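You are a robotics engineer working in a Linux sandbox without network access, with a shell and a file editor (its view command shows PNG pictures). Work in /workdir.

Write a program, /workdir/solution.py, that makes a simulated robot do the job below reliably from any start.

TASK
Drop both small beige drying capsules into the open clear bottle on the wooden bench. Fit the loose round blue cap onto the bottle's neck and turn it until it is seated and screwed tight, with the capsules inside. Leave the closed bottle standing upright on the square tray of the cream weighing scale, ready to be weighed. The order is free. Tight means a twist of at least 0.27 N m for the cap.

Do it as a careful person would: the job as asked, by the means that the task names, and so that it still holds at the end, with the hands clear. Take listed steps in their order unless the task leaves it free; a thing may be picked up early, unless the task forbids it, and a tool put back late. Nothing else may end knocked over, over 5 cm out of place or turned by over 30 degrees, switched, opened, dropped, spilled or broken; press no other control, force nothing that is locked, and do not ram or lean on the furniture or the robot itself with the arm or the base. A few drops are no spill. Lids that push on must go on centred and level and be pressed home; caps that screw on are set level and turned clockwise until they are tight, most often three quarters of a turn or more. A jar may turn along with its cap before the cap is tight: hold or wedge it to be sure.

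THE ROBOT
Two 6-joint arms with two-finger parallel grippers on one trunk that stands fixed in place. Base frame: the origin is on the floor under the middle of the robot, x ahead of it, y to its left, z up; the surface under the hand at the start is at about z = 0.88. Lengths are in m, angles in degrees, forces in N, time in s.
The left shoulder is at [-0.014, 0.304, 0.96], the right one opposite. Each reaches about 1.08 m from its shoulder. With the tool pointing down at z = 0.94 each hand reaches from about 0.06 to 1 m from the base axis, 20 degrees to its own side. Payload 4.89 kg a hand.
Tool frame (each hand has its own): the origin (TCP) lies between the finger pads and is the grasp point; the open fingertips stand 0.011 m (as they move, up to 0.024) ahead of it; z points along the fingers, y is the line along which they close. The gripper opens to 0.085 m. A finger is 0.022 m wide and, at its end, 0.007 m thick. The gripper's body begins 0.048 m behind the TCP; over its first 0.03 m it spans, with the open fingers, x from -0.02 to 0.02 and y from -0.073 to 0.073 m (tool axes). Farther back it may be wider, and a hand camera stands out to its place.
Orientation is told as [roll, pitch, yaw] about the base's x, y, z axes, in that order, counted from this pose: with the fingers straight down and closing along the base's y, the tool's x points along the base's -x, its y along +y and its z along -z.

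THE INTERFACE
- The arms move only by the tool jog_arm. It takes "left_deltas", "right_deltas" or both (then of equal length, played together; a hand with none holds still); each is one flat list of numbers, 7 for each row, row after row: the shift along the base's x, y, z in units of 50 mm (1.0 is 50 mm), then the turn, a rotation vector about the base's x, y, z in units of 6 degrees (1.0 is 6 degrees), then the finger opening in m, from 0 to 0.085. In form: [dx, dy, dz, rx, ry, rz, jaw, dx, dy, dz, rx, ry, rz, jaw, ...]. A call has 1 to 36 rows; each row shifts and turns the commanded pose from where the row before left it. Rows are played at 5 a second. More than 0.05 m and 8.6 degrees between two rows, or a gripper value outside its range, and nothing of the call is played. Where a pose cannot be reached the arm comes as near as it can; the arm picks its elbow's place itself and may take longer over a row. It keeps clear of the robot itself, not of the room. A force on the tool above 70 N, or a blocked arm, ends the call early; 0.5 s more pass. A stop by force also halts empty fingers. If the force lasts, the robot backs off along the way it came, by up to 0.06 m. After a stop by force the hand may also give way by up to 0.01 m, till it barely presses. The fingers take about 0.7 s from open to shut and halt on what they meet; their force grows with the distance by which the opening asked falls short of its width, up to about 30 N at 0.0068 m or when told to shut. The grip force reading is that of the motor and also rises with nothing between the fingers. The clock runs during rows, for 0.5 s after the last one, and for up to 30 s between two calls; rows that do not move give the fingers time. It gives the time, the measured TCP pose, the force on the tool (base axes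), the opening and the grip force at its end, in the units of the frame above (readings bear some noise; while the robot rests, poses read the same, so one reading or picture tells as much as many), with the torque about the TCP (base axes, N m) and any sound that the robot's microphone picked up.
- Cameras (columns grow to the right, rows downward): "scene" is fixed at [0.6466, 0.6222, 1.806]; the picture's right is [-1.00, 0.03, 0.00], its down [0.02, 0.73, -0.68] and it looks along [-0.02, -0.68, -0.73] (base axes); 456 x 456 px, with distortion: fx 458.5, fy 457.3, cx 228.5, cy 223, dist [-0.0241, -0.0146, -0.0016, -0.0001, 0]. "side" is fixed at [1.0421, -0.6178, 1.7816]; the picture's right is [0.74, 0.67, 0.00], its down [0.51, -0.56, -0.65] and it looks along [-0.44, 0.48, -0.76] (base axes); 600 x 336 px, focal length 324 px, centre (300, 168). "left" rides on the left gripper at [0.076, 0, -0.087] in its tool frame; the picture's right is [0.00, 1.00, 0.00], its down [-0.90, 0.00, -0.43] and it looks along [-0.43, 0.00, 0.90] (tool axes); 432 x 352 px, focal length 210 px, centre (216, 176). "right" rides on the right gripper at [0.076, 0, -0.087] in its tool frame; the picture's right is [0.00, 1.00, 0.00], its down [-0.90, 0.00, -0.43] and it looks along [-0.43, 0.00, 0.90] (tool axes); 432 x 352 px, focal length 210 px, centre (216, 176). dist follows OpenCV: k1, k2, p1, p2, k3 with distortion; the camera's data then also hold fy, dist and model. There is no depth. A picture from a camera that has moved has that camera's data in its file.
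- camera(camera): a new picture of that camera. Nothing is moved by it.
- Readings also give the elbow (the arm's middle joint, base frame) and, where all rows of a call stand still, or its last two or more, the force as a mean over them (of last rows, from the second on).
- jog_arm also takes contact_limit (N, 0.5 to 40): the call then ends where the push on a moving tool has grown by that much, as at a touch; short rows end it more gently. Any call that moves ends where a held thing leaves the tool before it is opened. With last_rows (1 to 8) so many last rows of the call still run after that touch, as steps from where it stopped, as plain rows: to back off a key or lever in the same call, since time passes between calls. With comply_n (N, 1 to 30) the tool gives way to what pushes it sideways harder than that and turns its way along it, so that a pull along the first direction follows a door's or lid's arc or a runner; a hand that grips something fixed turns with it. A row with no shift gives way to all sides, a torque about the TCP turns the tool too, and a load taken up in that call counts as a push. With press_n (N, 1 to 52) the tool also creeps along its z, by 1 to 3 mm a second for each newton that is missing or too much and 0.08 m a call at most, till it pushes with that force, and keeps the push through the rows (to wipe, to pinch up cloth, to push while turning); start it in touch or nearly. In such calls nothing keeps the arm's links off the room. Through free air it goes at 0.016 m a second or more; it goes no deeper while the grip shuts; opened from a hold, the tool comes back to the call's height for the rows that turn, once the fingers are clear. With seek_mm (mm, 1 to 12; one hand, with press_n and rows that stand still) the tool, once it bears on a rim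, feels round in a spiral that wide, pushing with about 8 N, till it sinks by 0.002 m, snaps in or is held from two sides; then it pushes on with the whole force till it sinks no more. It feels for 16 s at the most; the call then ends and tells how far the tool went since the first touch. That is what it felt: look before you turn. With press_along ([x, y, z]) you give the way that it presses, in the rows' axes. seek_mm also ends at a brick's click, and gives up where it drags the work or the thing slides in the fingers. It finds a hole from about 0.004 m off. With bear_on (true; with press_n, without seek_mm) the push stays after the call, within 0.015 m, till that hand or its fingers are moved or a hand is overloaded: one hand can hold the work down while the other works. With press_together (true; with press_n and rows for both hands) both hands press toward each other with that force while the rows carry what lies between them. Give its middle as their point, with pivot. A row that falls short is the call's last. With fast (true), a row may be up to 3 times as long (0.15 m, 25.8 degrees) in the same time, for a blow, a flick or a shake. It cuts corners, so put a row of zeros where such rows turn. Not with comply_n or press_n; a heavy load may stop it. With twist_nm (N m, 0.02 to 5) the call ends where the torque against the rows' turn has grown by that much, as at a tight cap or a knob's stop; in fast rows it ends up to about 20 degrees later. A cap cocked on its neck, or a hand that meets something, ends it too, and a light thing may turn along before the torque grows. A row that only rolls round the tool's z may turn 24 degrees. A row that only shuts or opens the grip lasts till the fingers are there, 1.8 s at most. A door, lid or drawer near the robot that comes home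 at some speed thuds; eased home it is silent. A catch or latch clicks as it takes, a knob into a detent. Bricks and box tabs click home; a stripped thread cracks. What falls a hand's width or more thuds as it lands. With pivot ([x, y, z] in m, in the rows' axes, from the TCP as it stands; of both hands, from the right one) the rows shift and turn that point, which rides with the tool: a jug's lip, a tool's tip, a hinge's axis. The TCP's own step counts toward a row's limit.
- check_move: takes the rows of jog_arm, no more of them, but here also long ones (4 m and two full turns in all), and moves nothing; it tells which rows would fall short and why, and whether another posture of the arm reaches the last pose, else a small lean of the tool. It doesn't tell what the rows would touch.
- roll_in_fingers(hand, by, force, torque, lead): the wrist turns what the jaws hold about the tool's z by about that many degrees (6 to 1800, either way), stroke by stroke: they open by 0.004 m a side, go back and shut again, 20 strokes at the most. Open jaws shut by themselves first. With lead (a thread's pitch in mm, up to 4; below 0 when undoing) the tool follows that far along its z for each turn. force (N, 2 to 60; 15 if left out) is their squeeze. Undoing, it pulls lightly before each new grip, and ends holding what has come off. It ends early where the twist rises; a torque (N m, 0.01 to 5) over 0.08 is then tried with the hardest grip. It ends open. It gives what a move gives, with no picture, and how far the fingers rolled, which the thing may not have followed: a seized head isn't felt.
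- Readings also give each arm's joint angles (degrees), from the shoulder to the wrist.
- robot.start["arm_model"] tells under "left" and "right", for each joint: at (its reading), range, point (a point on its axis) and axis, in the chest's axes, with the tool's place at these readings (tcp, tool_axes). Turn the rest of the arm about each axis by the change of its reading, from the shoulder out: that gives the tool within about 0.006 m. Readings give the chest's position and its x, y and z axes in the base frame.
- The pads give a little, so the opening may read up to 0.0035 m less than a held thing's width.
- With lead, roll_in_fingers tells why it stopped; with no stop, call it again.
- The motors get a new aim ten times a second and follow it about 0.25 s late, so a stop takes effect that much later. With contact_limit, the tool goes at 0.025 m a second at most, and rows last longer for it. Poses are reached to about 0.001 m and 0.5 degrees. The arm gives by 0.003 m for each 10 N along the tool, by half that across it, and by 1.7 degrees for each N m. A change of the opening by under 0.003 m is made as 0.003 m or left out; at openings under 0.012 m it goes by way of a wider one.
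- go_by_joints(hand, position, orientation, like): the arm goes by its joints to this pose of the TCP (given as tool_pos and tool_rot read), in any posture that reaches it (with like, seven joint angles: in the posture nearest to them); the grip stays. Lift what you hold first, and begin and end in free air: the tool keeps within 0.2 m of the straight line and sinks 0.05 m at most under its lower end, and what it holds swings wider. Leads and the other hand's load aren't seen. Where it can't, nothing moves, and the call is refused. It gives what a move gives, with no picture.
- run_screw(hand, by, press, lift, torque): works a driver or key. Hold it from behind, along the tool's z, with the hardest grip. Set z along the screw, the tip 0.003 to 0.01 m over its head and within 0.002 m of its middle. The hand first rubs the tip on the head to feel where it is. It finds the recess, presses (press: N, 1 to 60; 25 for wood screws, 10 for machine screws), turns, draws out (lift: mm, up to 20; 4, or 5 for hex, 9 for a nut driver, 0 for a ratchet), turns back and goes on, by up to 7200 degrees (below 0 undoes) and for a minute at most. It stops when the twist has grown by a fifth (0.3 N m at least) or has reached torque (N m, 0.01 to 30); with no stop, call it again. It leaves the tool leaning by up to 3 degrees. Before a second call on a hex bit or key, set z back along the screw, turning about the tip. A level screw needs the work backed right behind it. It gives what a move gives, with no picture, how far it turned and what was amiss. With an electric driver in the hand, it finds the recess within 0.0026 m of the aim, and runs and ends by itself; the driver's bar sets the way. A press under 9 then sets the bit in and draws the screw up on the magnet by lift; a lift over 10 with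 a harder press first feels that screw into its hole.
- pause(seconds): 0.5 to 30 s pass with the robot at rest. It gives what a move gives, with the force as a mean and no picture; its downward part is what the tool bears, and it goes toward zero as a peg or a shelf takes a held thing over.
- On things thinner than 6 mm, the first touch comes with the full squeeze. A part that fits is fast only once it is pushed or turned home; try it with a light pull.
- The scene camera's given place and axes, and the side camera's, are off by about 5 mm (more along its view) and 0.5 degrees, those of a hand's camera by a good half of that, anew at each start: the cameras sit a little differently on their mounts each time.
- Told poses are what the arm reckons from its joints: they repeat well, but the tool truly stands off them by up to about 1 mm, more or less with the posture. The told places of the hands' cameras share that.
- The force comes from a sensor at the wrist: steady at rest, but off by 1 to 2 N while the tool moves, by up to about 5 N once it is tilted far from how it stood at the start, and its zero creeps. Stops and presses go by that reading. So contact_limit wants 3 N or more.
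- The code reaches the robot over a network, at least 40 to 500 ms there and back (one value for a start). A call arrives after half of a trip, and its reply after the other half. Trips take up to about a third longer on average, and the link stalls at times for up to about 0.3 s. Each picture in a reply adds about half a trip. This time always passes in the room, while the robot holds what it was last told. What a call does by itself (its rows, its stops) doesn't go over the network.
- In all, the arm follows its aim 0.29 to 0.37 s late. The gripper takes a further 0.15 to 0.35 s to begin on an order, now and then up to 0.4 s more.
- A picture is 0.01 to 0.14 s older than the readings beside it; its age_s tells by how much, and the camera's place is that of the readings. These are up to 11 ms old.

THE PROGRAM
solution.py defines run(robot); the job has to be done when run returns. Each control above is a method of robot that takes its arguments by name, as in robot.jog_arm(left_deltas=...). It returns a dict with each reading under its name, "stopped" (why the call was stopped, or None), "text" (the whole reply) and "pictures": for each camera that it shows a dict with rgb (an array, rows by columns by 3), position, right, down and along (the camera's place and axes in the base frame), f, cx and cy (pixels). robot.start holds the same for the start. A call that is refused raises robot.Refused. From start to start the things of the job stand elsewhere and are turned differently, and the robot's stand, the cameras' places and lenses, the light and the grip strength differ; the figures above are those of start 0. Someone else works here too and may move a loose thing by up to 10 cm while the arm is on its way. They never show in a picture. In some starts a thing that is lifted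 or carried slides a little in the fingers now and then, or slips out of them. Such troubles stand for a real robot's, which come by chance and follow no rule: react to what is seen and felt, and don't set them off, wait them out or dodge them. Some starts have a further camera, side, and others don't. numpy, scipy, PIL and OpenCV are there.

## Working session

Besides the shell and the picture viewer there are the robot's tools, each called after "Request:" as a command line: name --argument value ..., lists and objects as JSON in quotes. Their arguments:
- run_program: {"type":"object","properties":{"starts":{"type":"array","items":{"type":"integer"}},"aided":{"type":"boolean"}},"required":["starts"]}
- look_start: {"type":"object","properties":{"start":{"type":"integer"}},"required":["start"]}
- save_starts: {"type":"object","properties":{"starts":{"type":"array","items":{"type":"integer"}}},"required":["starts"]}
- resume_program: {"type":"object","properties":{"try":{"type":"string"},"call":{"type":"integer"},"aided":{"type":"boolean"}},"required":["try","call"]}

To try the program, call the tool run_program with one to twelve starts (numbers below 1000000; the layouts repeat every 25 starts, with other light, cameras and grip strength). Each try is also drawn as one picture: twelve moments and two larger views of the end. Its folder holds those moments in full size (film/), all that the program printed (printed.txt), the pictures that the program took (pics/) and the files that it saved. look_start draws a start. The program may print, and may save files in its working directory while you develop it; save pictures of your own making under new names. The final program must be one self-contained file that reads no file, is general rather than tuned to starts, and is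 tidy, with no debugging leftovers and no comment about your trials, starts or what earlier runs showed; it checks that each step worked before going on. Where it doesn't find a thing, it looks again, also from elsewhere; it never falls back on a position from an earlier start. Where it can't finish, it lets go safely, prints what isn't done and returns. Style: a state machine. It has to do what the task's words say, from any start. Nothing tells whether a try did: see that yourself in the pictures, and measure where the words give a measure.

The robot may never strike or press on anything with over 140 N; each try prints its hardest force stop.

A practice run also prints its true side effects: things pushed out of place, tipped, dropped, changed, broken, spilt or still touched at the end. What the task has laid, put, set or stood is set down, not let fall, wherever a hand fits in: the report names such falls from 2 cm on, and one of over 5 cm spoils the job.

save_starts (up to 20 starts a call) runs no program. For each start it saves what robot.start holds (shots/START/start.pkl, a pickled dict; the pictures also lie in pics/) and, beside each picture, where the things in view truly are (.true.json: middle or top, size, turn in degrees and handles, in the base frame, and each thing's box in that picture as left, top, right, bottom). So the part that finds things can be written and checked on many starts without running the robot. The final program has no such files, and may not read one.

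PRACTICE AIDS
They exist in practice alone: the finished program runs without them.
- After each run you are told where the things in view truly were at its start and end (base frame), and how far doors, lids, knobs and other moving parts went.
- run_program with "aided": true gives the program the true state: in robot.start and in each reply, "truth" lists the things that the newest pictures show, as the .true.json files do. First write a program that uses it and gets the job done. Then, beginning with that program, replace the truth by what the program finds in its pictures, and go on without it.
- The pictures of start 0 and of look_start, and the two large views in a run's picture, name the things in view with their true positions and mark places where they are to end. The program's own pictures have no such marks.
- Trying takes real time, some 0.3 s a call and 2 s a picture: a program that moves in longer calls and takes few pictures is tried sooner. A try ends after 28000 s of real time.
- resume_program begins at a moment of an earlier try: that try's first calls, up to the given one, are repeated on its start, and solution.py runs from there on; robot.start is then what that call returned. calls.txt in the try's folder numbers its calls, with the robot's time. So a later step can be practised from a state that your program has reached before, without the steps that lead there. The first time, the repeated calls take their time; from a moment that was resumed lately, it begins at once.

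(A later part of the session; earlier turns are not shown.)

```bash
cd /workdir && cat src/c_vision.py
```

```text
# ---------------------------------------------------------------- seeing

CAMERA_MOUNT = np.array([0.076, 0.0, -0.087])
OPEN_ROWS = 195         # below this row the fingers may stand in the picture
RING_R = 0.01705        # the bottle's mouth shows as a dark ring of this radius


class Eye:
    """A hand's camera, with the bench's colour in it and how far it sits off its nominal mount."""

    def __init__(self, arm):
        self.arm, self.offset, self.calibrated, self.wood = arm, np.zeros(3), False, None

    def look(self):
        arm = self.arm
        picture = arm.call("camera", camera=arm.name)["pictures"][arm.name]
        view = View(picture, arm.position, arm.axes, self.offset, 0.0 if arm.load else arm.width)
        if self.wood is None:
            bench = level_grid(WORK_LOW + 0.1, WORK_HIGH - 0.1, BENCH_Z, 0.004)
            self.wood = np.median(view.sample(view.colours, bench)[view.shows(bench)], axis=0)
        view.wood = self.wood
        return view

    def calibrate(self, rings):
        """Finds the offset at which several views of the mouth agree; returns the mouth's place, or None."""
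        def corrected(ring, offset):
            camera, shift = ring.view.position, ring.view.tool @ offset
            scale = 1 + shift[2] / (camera[2] - MOUTH_Z)
            return np.r_[(camera + shift + scale * (ring.at - camera))[:2], scale * ring.radius]

        def misses(free):
            circles = np.array([corrected(ring, free[:3]) for ring in rings]) - [*free[3:], RING_R]
            return np.r_[(circles / [0.0003, 0.0003, 0.0001]).ravel(), free[:3] / 0.005]

        fit = least_squares(misses, [0, 0, 0, *rings[0].at[:2]], x_scale=0.001)
        if np.abs(fit.fun).max() > 4:
            return None
        self.offset, self.calibrated = self.offset + fit.x[:3], True
        return at_height(fit.x[3:], MOUTH_Z)


class View:
    """A picture of a hand's camera, with the camera's place."""

    def __init__(self, picture, tcp, tool, offset, gap):
        self.rgb = np.asarray(picture["rgb"], dtype=np.float32)
        self.light = np.log(self.rgb @ np.float32([0.3, 0.5, 0.2]) + 10)
        self.tcp, self.tool, self.gap, self.wood = tcp, tool, gap, None
        self.axes = np.array([picture["right"], picture["down"], picture["along"]])
        self.position = tcp + tool @ (CAMERA_MOUNT + offset)
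        self.f, self.centre = picture["f"], np.array([picture["cx"], picture["cy"]]) - 0.5

    def pixels(self, points):
        seen = (points - self.position) @ self.axes.T
        return self.centre + self.f * seen[..., :2] / np.maximum(seen[..., 2:], 1e-3)

    def on_level(self, pixels, z):
        rays = np.concatenate([(pixels - self.centre) / self.f, np.ones_like(pixels[..., :1])], -1) @ self.axes
        return self.position + rays * (z - self.position[2]) / rays[..., 2:]

    def sample(self, image, points):
        pixels = self.pixels(points).astype(np.float32)
        return cv2.remap(image, pixels, None, cv2.INTER_LINEAR, borderMode=cv2.BORDER_REPLICATE)

    def shows(self, points, margin=2):
        """Which points lie in the part of the picture that the hand leaves free."""
        column, row = np.moveaxis(self.pixels(points), -1, 0)
        inside = (column > margin) & (column < self.rgb.shape[1] - 1 - margin) & (row > margin)
        between_fingers = np.abs(column - self.centre[0]) < self.f * self.gap / 0.28 - 4 - margin
        return inside & (row < OPEN_ROWS + 60 * between_fingers - margin)

    @cached_property
    def colours(self):
        """How light, how pale (the opposite of yellow) and how green each pixel is, as logarithms."""
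        red, green, blue = cv2.split(np.log(cv2.GaussianBlur(self.rgb, (0, 0), 0.7) + 5))
        return np.dstack([(red + green + blue) / 3, blue - red, green - 0.6 * red - 0.4 * blue])

    @cached_property
    def shades(self):
        """The colours counted from that of the wood round about."""
        shades = self.colours - self.wood
        roughly = np.all(np.abs(shades) < [0.6, 0.15, 0.04], axis=2)
        if roughly.sum() > 3000:
            shades -= np.median(shades[roughly], axis=0)
        wood = wooden(shades).astype(np.float32)[..., None]
        weight = cv2.GaussianBlur(wood, (0, 0), 18)[..., None]
        return shades - cv2.GaussianBlur(shades * wood, (0, 0), 18) / (weight + 0.02)

    @cached_property
    def pallor(self):
        """Zero on wood and above zero on a capsule."""
        return self.shades @ np.float32([1.0, 1.2, 0.0])

    @cached_property
    def speckle(self):
        """How much fine detail there is round each pixel; plain wood has little."""
        return cv2.blur(np.abs(self.shades[..., 0] - cv2.blur(self.shades[..., 0], (7, 7))), (5, 5))

    @cached_property
    def blueness(self):
        """Zero on grey, below zero on wood and above zero on the cap."""
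        balance = math.exp(-self.wood[1] - 0.39)
        return cv2.GaussianBlur(balance * self.rgb[..., 2] - self.rgb[..., 0], (0, 0), 0.8) / math.exp(self.wood[0])


def level_grid(low, high, z, step):
    x, y = np.meshgrid(np.arange(low[0], high[0], step), np.arange(low[1], high[1], step), indexing="ij")
    return np.dstack([x, y, np.full_like(x, z)])


def spokes(centre, radii, count):
    """Points on level circles round a centre, one row for each direction."""
    angles = np.arange(count) * 2 * np.pi / count
    directions = np.c_[np.cos(angles), np.sin(angles), np.zeros(count)]
    return centre + directions[:, None, :] * np.asarray(radii)[None, :, None]


def round_about(image, radius, count):
    """The image as seen from each pixel at some places on a circle round it."""
    reach = math.ceil(radius)
    padded = cv2.copyMakeBorder(image, reach, reach, reach, reach, cv2.BORDER_REPLICATE)
    offsets = np.rint(spokes(np.zeros(3), [radius], count)[:, 0, :2]).astype(int) + reach
    return np.array([padded[i:i + image.shape[0], j:j + image.shape[1]] for i, j in offsets])


def peaks(score, floor, spacing, most):
    """Indices of the highest separate peaks of a map."""
    score, found = np.array(score, dtype=np.float32), []
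    while len(found) < most and score.max() > floor:
        i, j = np.unravel_index(score.argmax(), score.shape)
        found.append((i, j))
        cv2.circle(score, (int(j), int(i)), int(spacing), float(floor), -1)
    return found


def summit(profiles, places):
    """Where each row of profiles is highest, finer than its steps, and how high."""
    top = np.clip(profiles.argmax(axis=1), 1, len(places) - 2)
    before, at, after = (profiles[np.arange(len(top)), top + k] for k in (-1, 0, 1))
    nudge = np.clip(0.5 * (after - before) / np.maximum(2 * at - before - after, 1e-9), -1, 1)
    return places[top] + nudge * (places[1] - places[0]), at


def fit_circle(points, centre, radius, slack):
    """The level circle through most of the points, and how far each lies off it."""
    def misses(circle):
        return np.linalg.norm(points[:, :2] - circle[:2], axis=1) - circle[2]

    circle = least_squares(misses, [centre[0], centre[1], radius], loss="cauchy", f_scale=slack, x_scale=0.01).x
    return at_height(circle, centre[2]), circle[2], np.abs(misses(circle))


@dataclass
class Circle:
    """A round thing's top as one picture shows it."""

    at: np.ndarray
    radius: float
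    quality: float
    view: View


def trace_ring(view, centre):
    """Follows a thin dark ring; its quality is the share of it that is there."""
    radius, step = RING_R, 0.00025
    pixel = norm(centre - view.position) / view.f
    flank = round((0.0016 + 1.6 * pixel) / step)
    for reach in (16, 8):
        radii = radius + step * np.arange(-reach - flank, reach + flank + 1)
        profiles = cv2.GaussianBlur(view.sample(view.light, spokes(centre, radii, 64)), (0, 0), 2.5, sigmaY=0.5)
        inner, middle, outer = profiles[:, :-2 * flank], profiles[:, flank:-flank], profiles[:, 2 * flank:]
        found, _ = summit((inner + outer) / 2 - middle, radii[flank:-flank])
        depth = (np.minimum(inner, outer) - middle).max(axis=1)
        dark = depth > max(0.08, 0.35 * np.median(depth))
        if dark.sum() < 16:
            return None
        points = centre + (spokes(centre, [1.0], 64)[:, 0] - centre) * found[:, None]
        centre, radius, off = fit_circle(points[dark], centre, radius, 0.25 * pixel)
    return Circle(centre, radius, np.sum(off < 0.5 * pixel) / 64, view)


def see_mouths(view, low, high, least=0.55):
    """Rings that may be the bottle's mouth within a stretch of the bench, the best first."""
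    step = 0.0015
    grid = level_grid(low - 0.03, high + 0.03, MOUTH_Z, step)
    light = view.sample(view.light, grid)
    dark = cv2.morphologyEx(light, cv2.MORPH_BLACKHAT, cv2.getStructuringElement(cv2.MORPH_ELLIPSE, (7, 7)))
    dark = cv2.dilate(dark * view.shows(grid), np.ones((2, 2)))
    score = np.sort(round_about(dark, RING_R / step, 24), axis=0)[4:14].mean(axis=0)
    score -= round_about(dark, 0.6 * RING_R / step, 8).mean(axis=0)
    rings = [trace_ring(view, grid[peak]) for peak in peaks(score, 0.04, 8, 6)]
    rings = [ring for ring in rings if ring and abs(ring.radius / RING_R - 1) < 0.1 and ring.quality > least]
    return sorted(rings, key=lambda ring: -ring.quality)


def wooden(shades):
    return np.all(np.abs(shades) < [0.5, 0.085, 0.035], axis=-1)


def beige(shades):
    light, pale, green = np.moveaxis(shades, -1, 0)
    return (light > -0.15) & (light < 0.55) & (pale > 0.10) & (pale < 0.36) & (np.abs(green) < 0.075)


@dataclass(eq=False)
class Drum:
    """A thing as fitted to a picture; the closed bottle is known by its cap. The axis points to its top."""

    kind: Kind
    at: np.ndarray
    axis: np.ndarray
    misfit: float = 0.0

    @property
    def upright(self):
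        return self.axis[2] > 0.5

    @property
    def lying(self):
        return abs(self.axis[2]) < 0.5

    @property
    def middle(self):
        return self.at - (self.kind is BOTTLE) * (CAP_TIGHT - BOTTLE.height / 2) * self.axis

    @property
    def post(self):
        kind = self.kind
        if self.lying:
            return (*self.middle[:2], math.hypot(kind.radius, kind.height / 2), BENCH_Z + 2 * kind.radius)
        return (*self.at[:2], kind.radius, BENCH_Z + kind.height)


def blobs(mask, least):
    """The pixels (column, row) of each patch of a mask, the largest first."""
    mask = cv2.morphologyEx(mask.astype(np.uint8), cv2.MORPH_OPEN, np.ones((3, 3), np.uint8))
    count, labels, stats, _ = cv2.connectedComponentsWithStats(mask, connectivity=4)
    large = sorted((i for i in range(1, count) if stats[i, 4] >= least), key=lambda i: -stats[i, 4])
    return [np.argwhere(labels == i)[:, ::-1].astype(float) for i in large[:8]]


def beige_spots(view, low, high):
    """Places in a stretch of the bench that have a capsule's colour and about its size."""
    step = 0.002
    grid = level_grid(low - 0.02, high + 0.02, BENCH_Z + CAPSULE_H, step)
    shades = view.sample(view.shades, grid)
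    like = (beige(shades) & view.shows(grid)).astype(np.float32)
    score = cv2.blur(like, (7, 7)) - round_about(like, 0.020 / step, 16).mean(axis=0)
    score *= round_about(wooden(shades).astype(np.float32), 0.024 / step, 16).mean(axis=0) > 0.3
    return [grid[peak] for peak in peaks(score, 0.45, 8, 10)]


def plain_beige(view, points, shading):
    """Whether some points all have a capsule's colour, allowing for so much difference in light."""
    shades = view.sample(view.shades, points).reshape(-1, 3)
    light, pale, _ = shades.mean(axis=0)
    return light > -0.02 and 0.12 < pale < 0.35 and np.all(shades.std(axis=0) < [shading, 0.02, 0.02])


def standing_capsule(view, centre):
    """Follows the edge of a capsule's flat top, which has to be round and sharp; None if it is not."""
    radius, step = CAPSULE_R, 0.00025
    pixel = norm(centre - view.position) / view.f
    for reach in (24, 14, 8):
        radii = CAPSULE_R + step * np.arange(-reach, reach + 1)
        profiles = cv2.GaussianBlur(view.sample(view.pallor, spokes(centre, radii, 32)), (0, 0), 2.5, sigmaY=0.6)
        found, _ = summit(-np.gradient(profiles, axis=1), radii)
        points = centre + (spokes(centre, [1.0], 32)[:, 0] - centre) * found[:, None]
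        centre, radius, off = fit_circle(points, centre, CAPSULE_R, 0.3 * pixel)
    inside, outside = view.sample(view.pallor, spokes(centre, [0.6 * radius, radius + 0.001 + 1.5 * pixel], 32)).T
    quality = np.mean((off < 0.0003 + 0.35 * pixel) & (inside - outside > 0.1))
    top = spokes(centre, [0.0, 0.002, 0.004, 0.006], 12)
    if quality > 0.8 and 0.94 < radius / CAPSULE_R < 1.12 and plain_beige(view, top, 0.06):
        return Drum(CAPSULE, centre - UP * CAPSULE_H / 2, UP, 0.002 * (1 - quality))
    return None


def lying_capsule(view, spot):
    """A capsule on its side shows from above as a pale oblong with shaded flanks; None if there is none."""
    step = 0.0005
    spot = view.on_level(view.pixels(spot), BENCH_Z + 1.3 * CAPSULE_R)
    grid = level_grid(*around(spot, 0.03), spot[2], step)
    pallor = view.sample(view.pallor, grid)
    core = np.median(pallor[np.linalg.norm(grid - spot, axis=2) < 0.005])
    for blob in blobs(pallor > 0.4 * core, 0.5 * CAPSULE_R * CAPSULE_H / step ** 2)[:1]:
        points = grid[tuple(blob.astype(int).T[::-1])]
        centre = points.mean(axis=0)
        spread, directions = np.linalg.eigh(np.cov(points.T))
        width, length = np.sqrt(12 * spread[1:])
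        misfit = max(abs(length - 1.04 * CAPSULE_H), abs(width - 1.6 * CAPSULE_R))
        filled = len(points) * step ** 2 > 0.95 * width * length
        back = centre + np.linspace(-0.01, 0.005, 8)[None, :, None] * directions[:, 2]
        if misfit < 0.0035 and filled and plain_beige(view, back, 0.06):
            return Drum(CAPSULE, at_height(centre, BENCH_Z + CAPSULE_R), directions[:, 2], 0.001 + misfit)
    return None


def see_capsules(view, low, high):
    """Capsules within a stretch of the bench."""
    spots = beige_spots(view, low, np.minimum(high, [WORK_HIGH[0], math.inf]))
    return list(filter(None, (standing_capsule(view, spot) or lying_capsule(view, spot) for spot in spots)))


OUTWARD = spokes(np.zeros(3), [1.0], 48)[:, 0, :2]


def cap_face(centre, axis, radii):
    """Points on circles in the end of the cap that an axis points to."""
    across = np.cross(axis, np.eye(3)[np.abs(axis).argmin()])
    across /= norm(across)
    circles = spokes(np.zeros(3), radii, 96)[..., :2] @ np.array([across, np.cross(axis, across)])
    return centre + axis * CAP_H / 2 + circles


def cap_outline(view, centre, axis):
    """The outermost pixel of the cap in each of the directions OUTWARD."""
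    pixels = view.pixels(np.vstack([cap_face(centre, end * axis, [CAP_R])[:, 0] for end in (1, -1)]))
    return pixels[(OUTWARD @ pixels.T).argmax(axis=1)]


def blue_blobs(view):
    return blobs((view.blueness > 0.1) & (np.abs(view.colours[..., 2] - view.wood[2]) < 0.12), 60)


def fit_cap(view, blob, place, guess, trusted=True):
    """Fits the cap to a blob's pixels, then to the edge of the blue, in the trusted ones of the directions OUTWARD.

    place turns the free numbers (all in m) into the cap's centre and axis.
    """
    def outline(free):
        return cap_outline(view, *place(free))

    def misses(free):
        return (np.sum(outline(free) * OUTWARD, axis=1) - extent)[usable]

    def fit(start, loss):
        return least_squares(misses, start, loss=loss, f_scale=0.5, x_scale=0.01, max_nfev=30).x

    outermost = blob[(OUTWARD @ blob.T).argmax(axis=1)]
    extent = np.sum(outermost * OUTWARD, axis=1) + 0.5
    usable = trusted & np.all((outermost > 3) & (outermost < np.array(view.light.shape[::-1]) - 4), axis=1)
    if usable.sum() < 20:
        return Drum(CAP, *place(np.array(guess)), math.inf)
    free, steps = fit(fit(np.array(guess, dtype=float), "soft_l1"), "cauchy"), np.arange(-3, 3.1, 0.25)
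    off = np.sort(np.abs(misses(free)))[:round(0.8 * usable.sum())].mean()
    for _ in range(2):
        edge = outline(free)
        across = (edge[:, None] + OUTWARD[:, None] * steps[:, None]).astype(np.float32)
        profiles = cv2.remap(view.blueness, across, None, cv2.INTER_LINEAR, borderMode=cv2.BORDER_REPLICATE)
        extent = np.sum(edge * OUTWARD, axis=1) + summit(-np.gradient(profiles, axis=1), steps)[0]
        free = fit(free, "cauchy")
    centre, axis = place(free)
    return Drum(CAP, centre, axis, off * norm(centre - view.position) / view.f)


def fit_standing_cap(view, blob, spot, trusted=True):
    return fit_cap(view, blob, lambda free: (at_height(free, spot[2]), UP), spot[:2], trusted)


def fit_lying_cap(view, blob, spot, turns=(0, 60, 120), trusted=True):
    def place(free):
        return at_height(free, spot[2]), heading(math.degrees(free[2] / CAP_R))

    fits = [fit_cap(view, blob, place, [*spot[:2], CAP_R * math.radians(turn)], trusted) for turn in turns]
    return min(fits, key=lambda cap: cap.misfit)


def unevenness(view, centre, end):
    """How much the light differs over one end of the cap, apart from a steady slope; the hollow end is uneven."""
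    face = cap_face(centre, end, CAP_R * np.linspace(0.1, 0.8, 8))
    light = view.sample(view.colours, face)[..., 0].ravel()
    places = np.c_[face.reshape(-1, 3) - centre, np.ones(len(light))]
    return np.ptp(np.percentile(light - places @ np.linalg.lstsq(places, light, rcond=1e-6)[0], [5, 95]))


def loose_cap(view, blob, like):
    """The cap that a blob shows. If it has been seen before, its attitude is taken to be the same."""
    def mismatch(cap):
        off = np.sum(cap_outline(view, cap.at, cap.axis) * OUTWARD, axis=1) - (OUTWARD @ blob.T).max(axis=1)
        return np.std(off) * norm(cap.at - view.position) / view.f + 0.0003 * cap.lying

    fits = [fit_standing_cap(view, blob, view.on_level(blob.mean(axis=0), BENCH_Z + CAP_H / 2)),
            fit_lying_cap(view, blob, view.on_level(blob.mean(axis=0), BENCH_Z + CAP_R))]
    cap = min((cap for cap in fits if like is None or cap.lying == like.lying), key=mismatch)
    facing = (view.position - cap.at) @ cap.axis / norm(view.position - cap.at)
    if like and not (cap.lying and abs(facing) > 0.5):
        return replace(cap, axis=cap.axis * math.copysign(1, cap.axis @ like.axis))
    end = cap.axis * math.copysign(1, facing)
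    return replace(cap, axis=end if unevenness(view, cap.at, end) < 0.21 else -end)


def see_caps(view, low, high, like=None):
    """The loose cap, upright or not, within a stretch of the bench."""
    spots = [(blob, view.on_level(blob.mean(axis=0), BENCH_Z + CAP_H / 2)) for blob in blue_blobs(view)]
    caps = [loose_cap(view, blob, like) for blob, spot in spots if within(spot, low, high) and view.shows(spot, 6)]
    return [cap for cap in caps if cap.misfit < 0.003]


def fallen_bottle(view, blob, spot, clutter):
    """The closed bottle on its side. Its body is where most shows, next to the cap, that was not there before."""
    turns = np.arange(0, 360, 4)
    along, across = np.meshgrid(np.arange(0.04, 0.126, 0.003), np.arange(-0.03, 0.031, 0.003))
    bodies = np.array([spot - np.outer(along, heading(turn)) + np.outer(across, heading(turn + 90)) for turn in turns])
    marked = np.minimum(view.sample(view.speckle, bodies) / 0.06, 1) + ~wooden(view.sample(view.shades, bodies))
    new = ~clutter.covers(bodies) if spot[2] < TRAY_Z else True
    turn = turns[gaussian_filter1d(np.mean(marked * new * view.shows(bodies), axis=1), 2, mode="wrap").argmax()]
    to_neck = view.pixels(spot - CAP_H * heading(turn)) - view.pixels(spot)
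    cap = fit_lying_cap(view, blob, spot, [turn], OUTWARD @ to_neck < 0.45 * norm(to_neck))
    return cap if cap.axis @ heading(turn) > 0.85 else replace(cap, misfit=math.inf)


def see_closed_bottles(view, low, high, tray, clutter):
    """The closed bottle, by its cap: standing or fallen, on the bench or in the tray."""
    found = []
    for blob in blue_blobs(view):
        for floor in (BENCH_Z, TRAY_Z):
            for lying in (False, True):
                spot = view.on_level(blob.mean(axis=0), floor + (BOTTLE_R if lying else CAP_TIGHT))
                in_tray = tray is not None and apart(spot, tray) < 0.1
                if within(spot, low, high) and view.shows(spot, 6) and in_tray == (floor == TRAY_Z):
                    cap = fallen_bottle(view, blob, spot, clutter) if lying else fit_standing_cap(view, blob, spot)
                    found.append(replace(cap, kind=BOTTLE))
    return sorted((bottle for bottle in found if bottle.misfit < 0.002), key=lambda bottle: bottle.misfit)[:1]


def see_cap_near(view, expected):
    """The level cap close to the camera, held or on the bottle, or None."""
    middle = view.pixels(expected)
    size = view.f * CAP_R / norm(expected - view.position)
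    for blob in blue_blobs(view):
        blob = blob[np.linalg.norm(blob - middle, axis=1) < 2.2 * size]
        if len(blob) > 1.2 * size ** 2:
            cap = fit_cap(view, blob, lambda free: (free, UP), expected)
            if cap.misfit < 0.002:
                return cap
    return None


def see_tray(view):
    """The middle of the tray, whose metal floor shows as an even, light square, or None."""
    step = 0.003
    grid = level_grid((0.55, -0.6), (1.25, 0.5), TRAY_Z, step)
    light, pale, _ = np.moveaxis(view.sample(view.colours, grid) - view.wood, -1, 0)
    free = view.shows(grid) & (pale > 0.15)
    for level in np.arange(light[free].max(initial=0) - 0.04, -0.1, -0.03):
        for blob in blobs(free & (light > level), (0.14 / step) ** 2):
            (column, row), sides, _ = cv2.minAreaRect(blob.astype(np.float32))
            square = 0.145 < min(sides) * step and max(sides) * step < 0.2 and len(blob) > 0.9 * np.prod(sides)
            if square and np.std(light[tuple(blob.astype(int).T[::-1])]) < 0.08:
                middle = grid[round(row), round(column)]
                hidden_by_rim = (max(sides) - min(sides)) * step
                return middle - heading(bearing(middle - view.position)) * hidden_by_rim / 2
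    return None


def change_inside(before, after, mouth):
    """The area (m2) of the bottle's floor that differs between two views from one pose."""
    step = 0.001
    grid = level_grid(mouth[:2] - BOTTLE_R, mouth[:2] + BOTTLE_R, BENCH_Z + 0.02, step)
    floor = np.linalg.norm(grid[..., :2] - mouth[:2], axis=2) < BOTTLE_R - 0.003
    change = cv2.GaussianBlur(after.sample(after.pallor, grid) - before.sample(before.pallor, grid), (0, 0), 2)
    return np.sum(floor & (np.abs(change) > 0.12)) * step ** 2


class Clutter:
    """A map of what else lies on the bench; each cell is taken from the steepest view of it."""

    STEP = 0.006

    def __init__(self):
        self.grid = level_grid(WORK_LOW - [0, 0.15], WORK_HIGH + 0.1, BENCH_Z + 0.015, self.STEP)
        self.taken = np.zeros(self.grid.shape[:2], dtype=bool)
        self.slant = np.full(self.grid.shape[:2], 1.3)

    def note(self, view):
        rays = self.grid - view.position
        slant = np.linalg.norm(rays[..., :2], axis=2) / -rays[..., 2]
        steeper = view.shows(self.grid) & (slant < self.slant)
        bare = wooden(view.sample(view.shades, self.grid)) & (view.sample(view.speckle, self.grid) < 0.028)
        self.taken[steeper] = ~bare[steeper]
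        self.slant[steeper] = slant[steeper]

    def clear(self, at, radius):
        self.taken &= np.linalg.norm(self.grid[..., :2] - at[:2], axis=2) > radius

    def covers(self, points):
        cells = np.rint((points[..., :2] - self.grid[0, 0, :2]) / self.STEP).astype(int)
        return self.taken[tuple(np.moveaxis(np.clip(cells, 0, np.array(self.taken.shape) - 1), -1, 0))]

    def posts(self, at, reach):
        """What lies near a place, as posts. The wider a thing, the taller it counts; beyond the bench is free."""
        wide = cv2.morphologyEx(self.taken.astype(np.uint8), cv2.MORPH_OPEN, np.ones((11, 11), np.uint8))
        _, labels = cv2.connectedComponents(wide)
        off_bench = cv2.dilate(np.isin(labels, labels[0][labels[0] > 0]).astype(np.uint8), np.ones((5, 5))) > 0
        off_bench[:np.argmax(off_bench.mean(axis=1) < 0.25)] = True
        solid = cv2.morphologyEx(self.taken.astype(np.uint8), cv2.MORPH_OPEN, np.ones((2, 2), np.uint8)) > 0
        near = solid & ~off_bench & (np.linalg.norm(self.grid[..., :2] - at[:2], axis=2) < reach)
        inward = cv2.distanceTransform(wide, cv2.DIST_L2, 3)[near] * self.STEP
        tops = BENCH_Z + np.where(wide[near], np.clip(2 * inward, 0.065, 0.16), 0.025)
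        return np.c_[self.grid[near][:, :2], np.full(len(tops), self.STEP / 2), tops]
```

```bash
cd /workdir && cat src/d_plan.py && sed -n 1,380p src/e_job.py
```

```text
# ---------------------------------------------------------------- choosing poses

PAD_AHEAD = 0.013                               # from the TCP to the part of the pads that grips
STAND_OFF = 0.07                                # from here the holding hand goes in at the bottle
LOOKS = ((0, 14), (-15, 28), (-30, 42))         # the hand's tilt, and the slant at which it then sees a thing
SIDE_REST = Pose(np.array([0.56, -0.45, 1.16]), 180, HOLD_TILT)


def facing(arm, point):
    """The yaw at which a hand faces a point from its own side of the bench."""
    return float(np.clip(bearing(point - arm.chain.base), -50, 50))


def vantage(arm, target, yaw, z=CLEAR_Z, looks=LOOKS):
    """A pose at height z from which the hand's camera looks down at a point, or None.

    The steepest look is taken that keeps the hand off the machines at the back of the bench.
    """
    found = None
    for tilt, slant in looks:
        pose = Pose(at_height(target, z), yaw, tilt)
        mount = pose.axes @ CAMERA_MOUNT
        behind = (z + mount[2] - target[2]) * math.tan(math.radians(slant))
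        pose = pose.shifted(-behind * heading(yaw) - at_height(mount, 0))
        if arm.reaches(pose):
            found = pose
            if pose.at[0] < WORK_HIGH[0] - 0.04:
                break
    return found


def feeding_tilts(arm, mouth):
    """The tilts at which a hand can work over the bottle's mouth."""
    return [tilt for tilt in (0, -15, -30)
            if arm.reaches(*(Pose(at_height(mouth, z), facing(arm, mouth), tilt) for z in (MOUTH_Z, CLEAR_Z)))]


def top_grasps(arm, point, tilts):
    """Poses all round that have the pads at a point."""
    poses = [Pose(point, facing(arm, point) + turn, tilt) for tilt in tilts for turn in range(-165, 166, 15)]
    return [pose.backed(PAD_AHEAD) for pose in poses]


def fallen_grasp(arm, kind, middle, yaw):
    return Pose(middle, nearest_turn(yaw, facing(arm, middle)), kind.lean).backed(kind.lead)


def fallen_grasps(arm, thing):
    """Poses that lean over a fallen thing: from either end if it lies on its side, else from all round."""
    yaws = [bearing(-thing.axis), bearing(thing.axis)] if thing.lying else range(0, 360, 15)
    return [fallen_grasp(arm, thing.kind, thing.middle, yaw) for yaw in yaws]


def from_its_foot(grasp, thing):
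    """Whether a grasp leans in from the wrong end, so that a quarter turn would stand the thing on its head."""
    return thing.kind is not CAPSULE and thing.axis @ heading(grasp.yaw) > 0.5


def side_grasps(arm, mouth):
    """The poses in which a hand can take the bottle from the side and lift it, with the strain of each."""
    found = []
    for azimuth in range(-30, 121, 5):
        grasp = Pose(at_height(mouth, BENCH_Z + HOLD_HEIGHT), 180 + azimuth, HOLD_TILT)
        outside = grasp.backed(STAND_OFF)
        postures = []
        for pose in (outside, grasp, outside.lifted_to(SIDE_CLEAR_Z), grasp.lifted_to(SIDE_CLEAR_Z)):
            postures.append(arm.chain.solve(pose))
            if postures[-1] is None:
                break
        else:
            found.append((grasp, max(abs(angles[4] + 90) + 3 * max(0, angles[2] - 138) for angles in postures)))
    return found


def gap(point, posts):
    """Distance from a point to the nearest of some posts."""
    return np.min(np.linalg.norm(posts[:, :2] - point[:2], axis=1) - posts[:, 2], initial=1.0)


# ---------------------------------------------------------------- the job

class State(enum.Enum):
    SURVEY = "look over the bench"
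    FIND_TRAY = "find the scale's tray"
    STAND_UP = "stand up what has fallen"
    SHIFT_BOTTLE = "move the bottle to a better place"
    PICK_CAPSULE = "pick up a capsule"
    DROP_CAPSULE = "drop the capsule into the bottle"
    HOLD_BOTTLE = "take hold of the bottle"
    PICK_CAP = "pick up the cap"
    SEAT_CAP = "set the cap on the neck"
    SCREW_CAP = "screw the cap tight"
    CARRY_BOTTLE = "stand the bottle on the tray"
    DONE = "done"


class Closure(enum.Enum):
    OFF = "the cap is not on the bottle"
    LOOSE = "the cap is not screwed tight"
    TIGHT = "the cap is tight"


class Job:
    """The state machine. Each state does one step and checks it; what is known then decides the next."""

    STEPS = 70              # in all
    TRIES = 6               # for each state
    TWIST = 0.45            # N m, well over what counts as tight

    def __init__(self, robot):
        readings = dict(robot.start)
        self.left = Arm(robot, "left", readings, Pose(np.array([0.36, 0.50, 1.20])))
        self.right = Arm(robot, "right", readings, Pose(np.array([0.38, -0.55, 1.20])))
        self.arms = (self.left, self.right)
        self.clutter = Clutter()
        self.things = []                # loose things as last seen
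        self.bottle = None              # its mouth, while it is known to stand on the bench
        self.tray = None                # the middle of its floor
        self.last_seen = None           # where to look first for a thing that is missing
        self.inside = 0                 # capsules in the bottle
        self.perhaps_inside = 0         # capsules let go over it, but seen neither in it nor beside it
        self.closure, self.turned = Closure.OFF, 0.0
        self.surveyed = self.cap_before_hold = self.bottle_in_way = self.on_tray = False
        self.empty_surveys, self.failed_grasps, self.troubles = 0, [], dict.fromkeys(State, 0)

    def run(self):
        for _ in range(self.STEPS):
            state = self.next_state()
            if state is State.DONE:
                print("Done: the closed bottle stands on the tray with both capsules in it.")
                return
            try:
                getattr(self, state.name.lower())()
            except Trouble as trouble:
                print(f"Could not {state.value}: {trouble}.")
                self.troubles[state] += 1
                self.recover(state, trouble)
                if self.troubles[state] >= self.TRIES:
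                    break
        self.give_up()

    def next_state(self):
        if self.on_tray:
            return State.DONE
        wanted = self.wanted()
        thing = self.known(wanted)
        if not self.surveyed or (wanted and not thing):
            return State.SURVEY
        if wanted is BOTTLE:
            return State.STAND_UP
        if self.tray is None:
            return State.FIND_TRAY
        if self.holder(CAPSULE):
            return State.DROP_CAPSULE
        if self.bottle_in_way or not (self.holding_bottle or self.workable(self.bottle)):
            return State.SHIFT_BOTTLE
        if thing and not thing.upright:
            return State.STAND_UP
        if wanted is CAPSULE:
            return State.PICK_CAPSULE
        if wanted is CAP and (self.holding_bottle or self.cap_before_hold):
            return State.PICK_CAP
        if not self.holding_bottle:
            return State.HOLD_BOTTLE
        return {Closure.OFF: State.SEAT_CAP, Closure.LOOSE: State.SCREW_CAP}.get(self.closure, State.CARRY_BOTTLE)

    # ------------------------------------------------------------ states

    def survey(self):
        """Looks at the bench from above: all of it the first time, later until what is wanted shows."""
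        self.let_go_of_bottle()
        for arm, pose in self.survey_poses():
            self.use(arm)
            arm.travel(pose, opening=None if arm.load else WIDE)
            self.note(arm.eye.look())
            if self.surveyed and self.next_state() is not State.SURVEY:
                break
        self.surveyed = True
        if self.next_state() is not State.SURVEY:
            self.empty_surveys = 0
        elif self.wanted() is CAPSULE and self.perhaps_inside and self.empty_surveys:
            self.inside, self.perhaps_inside, self.empty_surveys = self.inside + 1, self.perhaps_inside - 1, 0
        else:
            self.empty_surveys += 1
            raise Trouble(f"no {self.wanted().name} is to be seen")

    def find_tray(self):
        arm = self.right
        self.use(arm)
        for x, y, tilt in ((0.70, -0.18, -35), (0.62, -0.18, -35), (0.72, -0.30, -30), (0.66, -0.02, -35)):
            arm.travel(Pose(np.array([x, y, 1.22]), 0, tilt), opening=None if arm.load else WIDE)
            self.tray = see_tray(arm.eye.look())
            if self.tray is not None:
                return
        raise Trouble("it is not to be seen")

    def stand_up(self):
        """Looks at a thing that has fallen, and sets it down at a free place a quarter turn nearer to upright.

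        One that can only be taken from its foot is laid down elsewhere first.
        """
        self.let_go_of_bottle()
        thing = self.known(self.wanted())
        kind, arm = thing.kind, self.choose_arm(State.STAND_UP, thing, lambda arm: apart(arm.chain.base, thing.at))
        thing = self.inspect(arm, thing)
        if thing.upright:
            if kind is BOTTLE:
                self.forget(thing)
                self.bottle, self.on_tray = at_height(thing.at, MOUTH_Z), thing.at[2] > TRAY_Z + BOTTLE_H / 2
            return
        thing, grasp = self.pick(arm, thing)
        down, below = self.place_for_fallen(arm, thing, grasp)
        arm.travel(replace(down, tilt=grasp.tilt).lifted_to(CLEAR_Z), 0.15)
        arm.move(down.lifted_to(CLEAR_Z))
        arm.load.tilt, arm.load.below = down.tilt, below
        self.set_down(arm, BENCH_Z)
        self.remember(Drum(kind, self.last_seen, heading(down.yaw + 180)))
        arm.move(arm.pose.lifted_to(CLEAR_Z), 0.15)
        arm.move(replace(arm.pose, tilt=0))

    def shift_bottle(self):
        """Takes the bottle by its neck and carries it low over the bench to a free place."""
        self.let_go_of_bottle()
        in_way, self.bottle_in_way = self.bottle_in_way, False
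        free = [arm for arm in self.arms if not arm.load and feeding_tilts(arm, self.bottle)]
        if not free:
            raise Trouble("no free hand reaches it")
        arm = min(free, key=lambda arm: apart(arm.chain.base, self.bottle))
        self.sight_bottle(arm)
        if self.workable(self.bottle) and not in_way:
            return
        spot, lift = self.place_for_bottle()
        neck = at_height(self.bottle, MOUTH_Z - 0.011)
        grasp = Pose(neck, facing(arm, neck), feeding_tilts(arm, neck)[0]).backed(PAD_AHEAD)
        arm.travel(grasp.shifted(0.04 * UP), opening=CAP.opening)
        self.check_mouth(arm)
        self.close_in(arm, grasp)
        arm.take(BOTTLE, 2 * (NECK_R if self.closure is Closure.OFF else CAP_R), at_height(neck, BENCH_Z), grasp.tilt)
        arm.move(grasp.shifted(lift * UP), 0.05)
        arm.move(arm.bearing_load(at_height(spot, BENCH_Z + lift), facing(arm, spot)), 0.08)
        self.set_down(arm, BENCH_Z)
        self.bottle = at_height(spot, MOUTH_Z)
        arm.move(arm.pose.lifted_to(CLEAR_Z))
        self.sight_bottle(arm)

    def pick_capsule(self):
        capsule = self.known(CAPSULE)

        def stretch(arm):
            farthest = max(apart(arm.chain.base, capsule.at), apart(arm.chain.base, self.bottle))
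            return farthest - 0.1 * arm.eye.calibrated

        arm = self.choose_arm(State.PICK_CAPSULE, capsule, stretch)
        self.sight_bottle(arm)
        self.pick_upright(arm, capsule)

    def drop_capsule(self):
        """Feeds the capsule into the mouth, lets go, and looks whether the bottle's inside has changed."""
        arm = self.holder(CAPSULE)
        before = self.sight_bottle(arm)
        lookout = arm.pose
        try:
            above = arm.bearing_load(self.bottle + (CAPSULE_H / 2 + 0.012) * UP, lookout.yaw)
            arm.move(above, 0.1)
            arm.settle_on(above)
            self.check_mouth(arm)
            if arm.feel(-0.018 * UP, 4):
                arm.eye.calibrated = False
                raise Trouble("it met the rim")
        except Slipped as slip:
            print(f"Over the bottle, {slip}.")
        arm.release(0.034)
        self.last_seen = self.bottle
        self.perhaps_inside += 1
        arm.move(arm.pose.lifted_to(CLEAR_Z))
        arm.move(lookout)
        after = arm.eye.look()
        ring = trace_ring(after, self.bottle)
        if not ring or apart(ring.at, self.bottle) > 0.003 or change_inside(before.view, after, self.bottle) < 6e-5:
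            raise Trouble("it is not to be seen in the bottle")
        self.inside, self.perhaps_inside = self.inside + 1, self.perhaps_inside - 1

    def hold_bottle(self):
        """The right hand takes the bottle from the side, while the left one's camera watches its top."""
        holder, watcher = self.right, self.left
        if not holder.sideways:
            self.park(watcher)
            holder.travel(replace(SIDE_REST, yaw=0, tilt=0), opening=WIDE)
            holder.swing(SIDE_REST)
        self.sight_bottle(watcher)
        grasp = self.plan_hold()
        if self.wanted() is CAP and self.room_for_cap(grasp) < 0:
            self.cap_before_hold = True
            return
        lookout = vantage(watcher, self.bottle, facing(watcher, self.bottle), 1.22, ((0, 20), *LOOKS[1:]))
        watcher.travel(lookout or watcher.rest)
        outside = grasp.backed(STAND_OFF)
        holder.move(outside.lifted_to(SIDE_CLEAR_Z), opening=WIDE)
        self.check_mouth(watcher)
        holder.move(outside.shifted(0.04 * UP), 0.15)
        self.close_in(holder, outside)
        self.check_mouth(watcher)
        self.close_in(holder, grasp)
        holder.take(BOTTLE, 2 * BOTTLE_R, at_height(self.bottle, BENCH_Z), HOLD_TILT)

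    def pick_cap(self):
        self.cap_before_hold = True
        self.pick_upright(self.left, self.known(CAP))

    def seat_cap(self):
        """Lines the cap up with the mouth, both seen in one picture, and lowers it until it bears."""
        arm = self.left
        self.follow_cap(self.sight_bottle(arm, 90).view)
        above = arm.bearing_load(self.bottle + (CAP_H / 2 + 0.008) * UP, 90)
        arm.move(above.shifted(0.008 * UP), 0.1)
        arm.move(above, 0.1)
        arm.settle_on(above)
        arm.feel(-0.034 * UP, 5, 0.002)
        if self.follow_cap(arm.eye.look())[2] > BENCH_Z + CAP_SET + 0.005:
            arm.play([(np.zeros(3), np.zeros(3))] * 4, press_n=8, seek_mm=4)
            if self.follow_cap(arm.eye.look())[2] > BENCH_Z + CAP_SET + 0.005:
                raise Trouble("it does not go down over the neck")
        self.closure, self.turned = Closure.LOOSE, 0.0

    def screw_cap(self):
        """Turns the cap in strokes of half a turn until the twist rises, then by small steps to the full twist."""
        arm = self.left
        for stroke in range(7):
            if stroke or not arm.load or norm(arm.load.place - [0, 0, PAD_AHEAD]) > 0.003:
                self.regrip_cap()
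            start, slack = arm.pose.yaw, arm.torque[2]
            stopped = arm.turn(-180, press_n=5, twist_nm=0.15)
            self.turned += start - arm.pose.yaw
            if stopped:
                break
        else:
            raise Trouble("the twist does not rise")
        if self.turned < 150 and self.troubles[State.SCREW_CAP] < 2:
            arm.turn(start - arm.pose.yaw + 15)
            self.closure = Closure.OFF
            raise Trouble("it binds at once, as if cocked on the neck")
        for _ in range(16):
            if arm.torque[2] - slack > self.TWIST:
                break
            arm.turn(-3)
        twist = arm.torque[2] - slack
        if twist < self.TWIST:
            raise Trouble(f"the twist stays at {twist:.2f} N m")
        print(f"The cap went round by {self.turned:.0f} degrees and took {twist:.2f} N m.")
        arm.release(0.058)
        self.closure = Closure.TIGHT
        arm.move(arm.pose.lifted_to(CLEAR_Z))

    def carry_bottle(self):
        """Lifts the bottle over the tray's rim, sets it down in the middle and looks whether it stands there."""
        arm, height = self.right, TRAY_RIM_Z + 0.035
        self.park(self.left)
        arm.move(arm.bearing_load(at_height(arm.load_at, height), arm.pose.yaw), 0.12)
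        foot = self.follow_bottle()
        if foot[2] < height - 0.015 and apart(foot, self.bottle) < 0.01:
            self.set_down(arm, BENCH_Z)
            raise Trouble("it slid in the fingers")
        yaw = 180 + bearing(self.tray - arm.chain.base) - 6
        for place in (self.tray + 0.22 * heading(yaw), self.tray):
            arm.move(arm.bearing_load(at_height(place, height), yaw), 0.12)
            self.follow_bottle()
        self.set_down(arm, TRAY_Z)
        self.bottle = None
        arm.move(arm.pose.backed(0.1), 0.1)
        cap = see_cap_near(arm.eye.look(), self.tray + CAP_TIGHT * UP)
        if cap is None or abs(cap.at[2] - TRAY_Z - CAP_TIGHT) > 0.01 or apart(cap.at, self.tray) > 0.045:
            raise Trouble("it is not to be seen standing there")
        self.on_tray = True
        arm.move(arm.pose.shifted(0.08 * (heading(yaw) + UP)))

    # ------------------------------------------------------------ what is known

    @property
    def holding_bottle(self):
        return self.right.sideways and self.right.load is not None

    def holder(self, kind):
        return next((arm for arm in self.arms if arm.load and arm.load.kind is kind), None)

    def wanted(self):
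        """The kind of thing that has to be found or fetched next, if any."""
        if self.bottle is None:
            return BOTTLE
        kind = CAPSULE if self.inside < 2 else CAP if self.closure is Closure.OFF else None
        return None if self.holder(kind) else kind

    def known(self, kind):
        """The surest sighting of a kind of thing, upright ones first, or None."""
        sightings = [thing for thing in self.things if thing.kind is kind]
        return min(sightings, key=lambda thing: (not thing.upright, thing.misfit), default=None)

    def sightings_of(self, thing):
        return [known for known in self.things
                if known.kind is thing.kind and apart(known.at, thing.at) < thing.kind.radius + 0.008]

    def forget(self, thing):
        same = self.sightings_of(thing)
        self.things = [known for known in self.things if known not in same]

    def remember(self, thing):
        self.forget(thing)
        self.things.append(thing)

    # ------------------------------------------------------------ looking

    def see(self, kind, view, low, high, like=None):
        """The things of a kind that a view shows within a stretch of the bench, but not in the open bottle."""
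        if kind is BOTTLE:
            return see_closed_bottles(view, low, high, self.tray, self.clutter)
        found = see_capsules(view, low, high) if kind is CAPSULE else see_caps(view, low, high, like)
        return [thing for thing in found if self.bottle is None or apart(thing.at, self.bottle) > BOTTLE_R + 0.005]

    def survey_poses(self):
        """Where to look from: at the place where a thing was last seen, then all over; lower if that failed."""
        poses = []
        if self.last_seen is not None:
            place = at_height(self.last_seen, BENCH_Z)
            arm = min(self.arms, key=lambda arm: apart(arm.chain.base, place))
            poses.append((arm, vantage(arm, place, facing(arm, place), 1.2)))
        if self.empty_surveys % 2 == 0:
            places = [(0.34, 0.15, 1.26, 0), (0.55, 0.15, 1.26, 0), (0.66, 0.15, 1.24, -15)]
        else:
            places = [(x, 0.30, 1.17, 0) for x in (0.66, 0.5, 0.33)] + [(x, 0.07, 1.17, 0) for x in (0.33, 0.5, 0.66)]
        yaw = (0, -25, 25)[self.empty_surveys % 3]
        poses += [(self.left, Pose(np.array([x, y, z]), yaw, tilt)) for x, y, z, tilt in places]
        poses += [(self.right, Pose(np.array([x, -0.06 - y, z]), -yaw, tilt)) for x, y, z, tilt in places]
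        return [(arm, pose) for arm, pose in poses if pose and arm.reaches(pose)]

    def note(self, view):
        """Takes in whatever a view of the bench shows."""
        kinds = [BOTTLE]
        if self.closure is Closure.OFF:
            kinds = [CAPSULE] * (self.inside < 2) + [CAP] * (not self.holder(CAP))
            rings = see_mouths(view, WORK_LOW, WORK_HIGH)
            if rings and (self.bottle is None or rings[0].quality > 0.8):
                self.bottle = rings[0].at
            if self.wanted() is CAP and self.see_closed_top(view, 0.02):
                self.closure, self.turned = Closure.LOOSE, 0.0
        for kind in kinds:
            for thing in self.see(kind, view, SEARCH_LOW, SEARCH_HIGH):
                self.remember(min([thing] + self.sightings_of(thing), key=lambda sighting: sighting.misfit))
        if self.bottle is not None:
            self.things = [thing for thing in self.things if apart(thing.at, self.bottle) > BOTTLE_R + 0.005]
        if not self.surveyed:
            self.clutter.note(view)
            for thing in self.things:
                self.clutter.clear(thing.at, thing.kind.radius + 0.018)
            if self.bottle is not None:
                self.clutter.clear(self.bottle, BOTTLE_R + 0.03)

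    def see_closed_top(self, view, reach):
        """The top of the closed bottle near where it stood, or None."""
```

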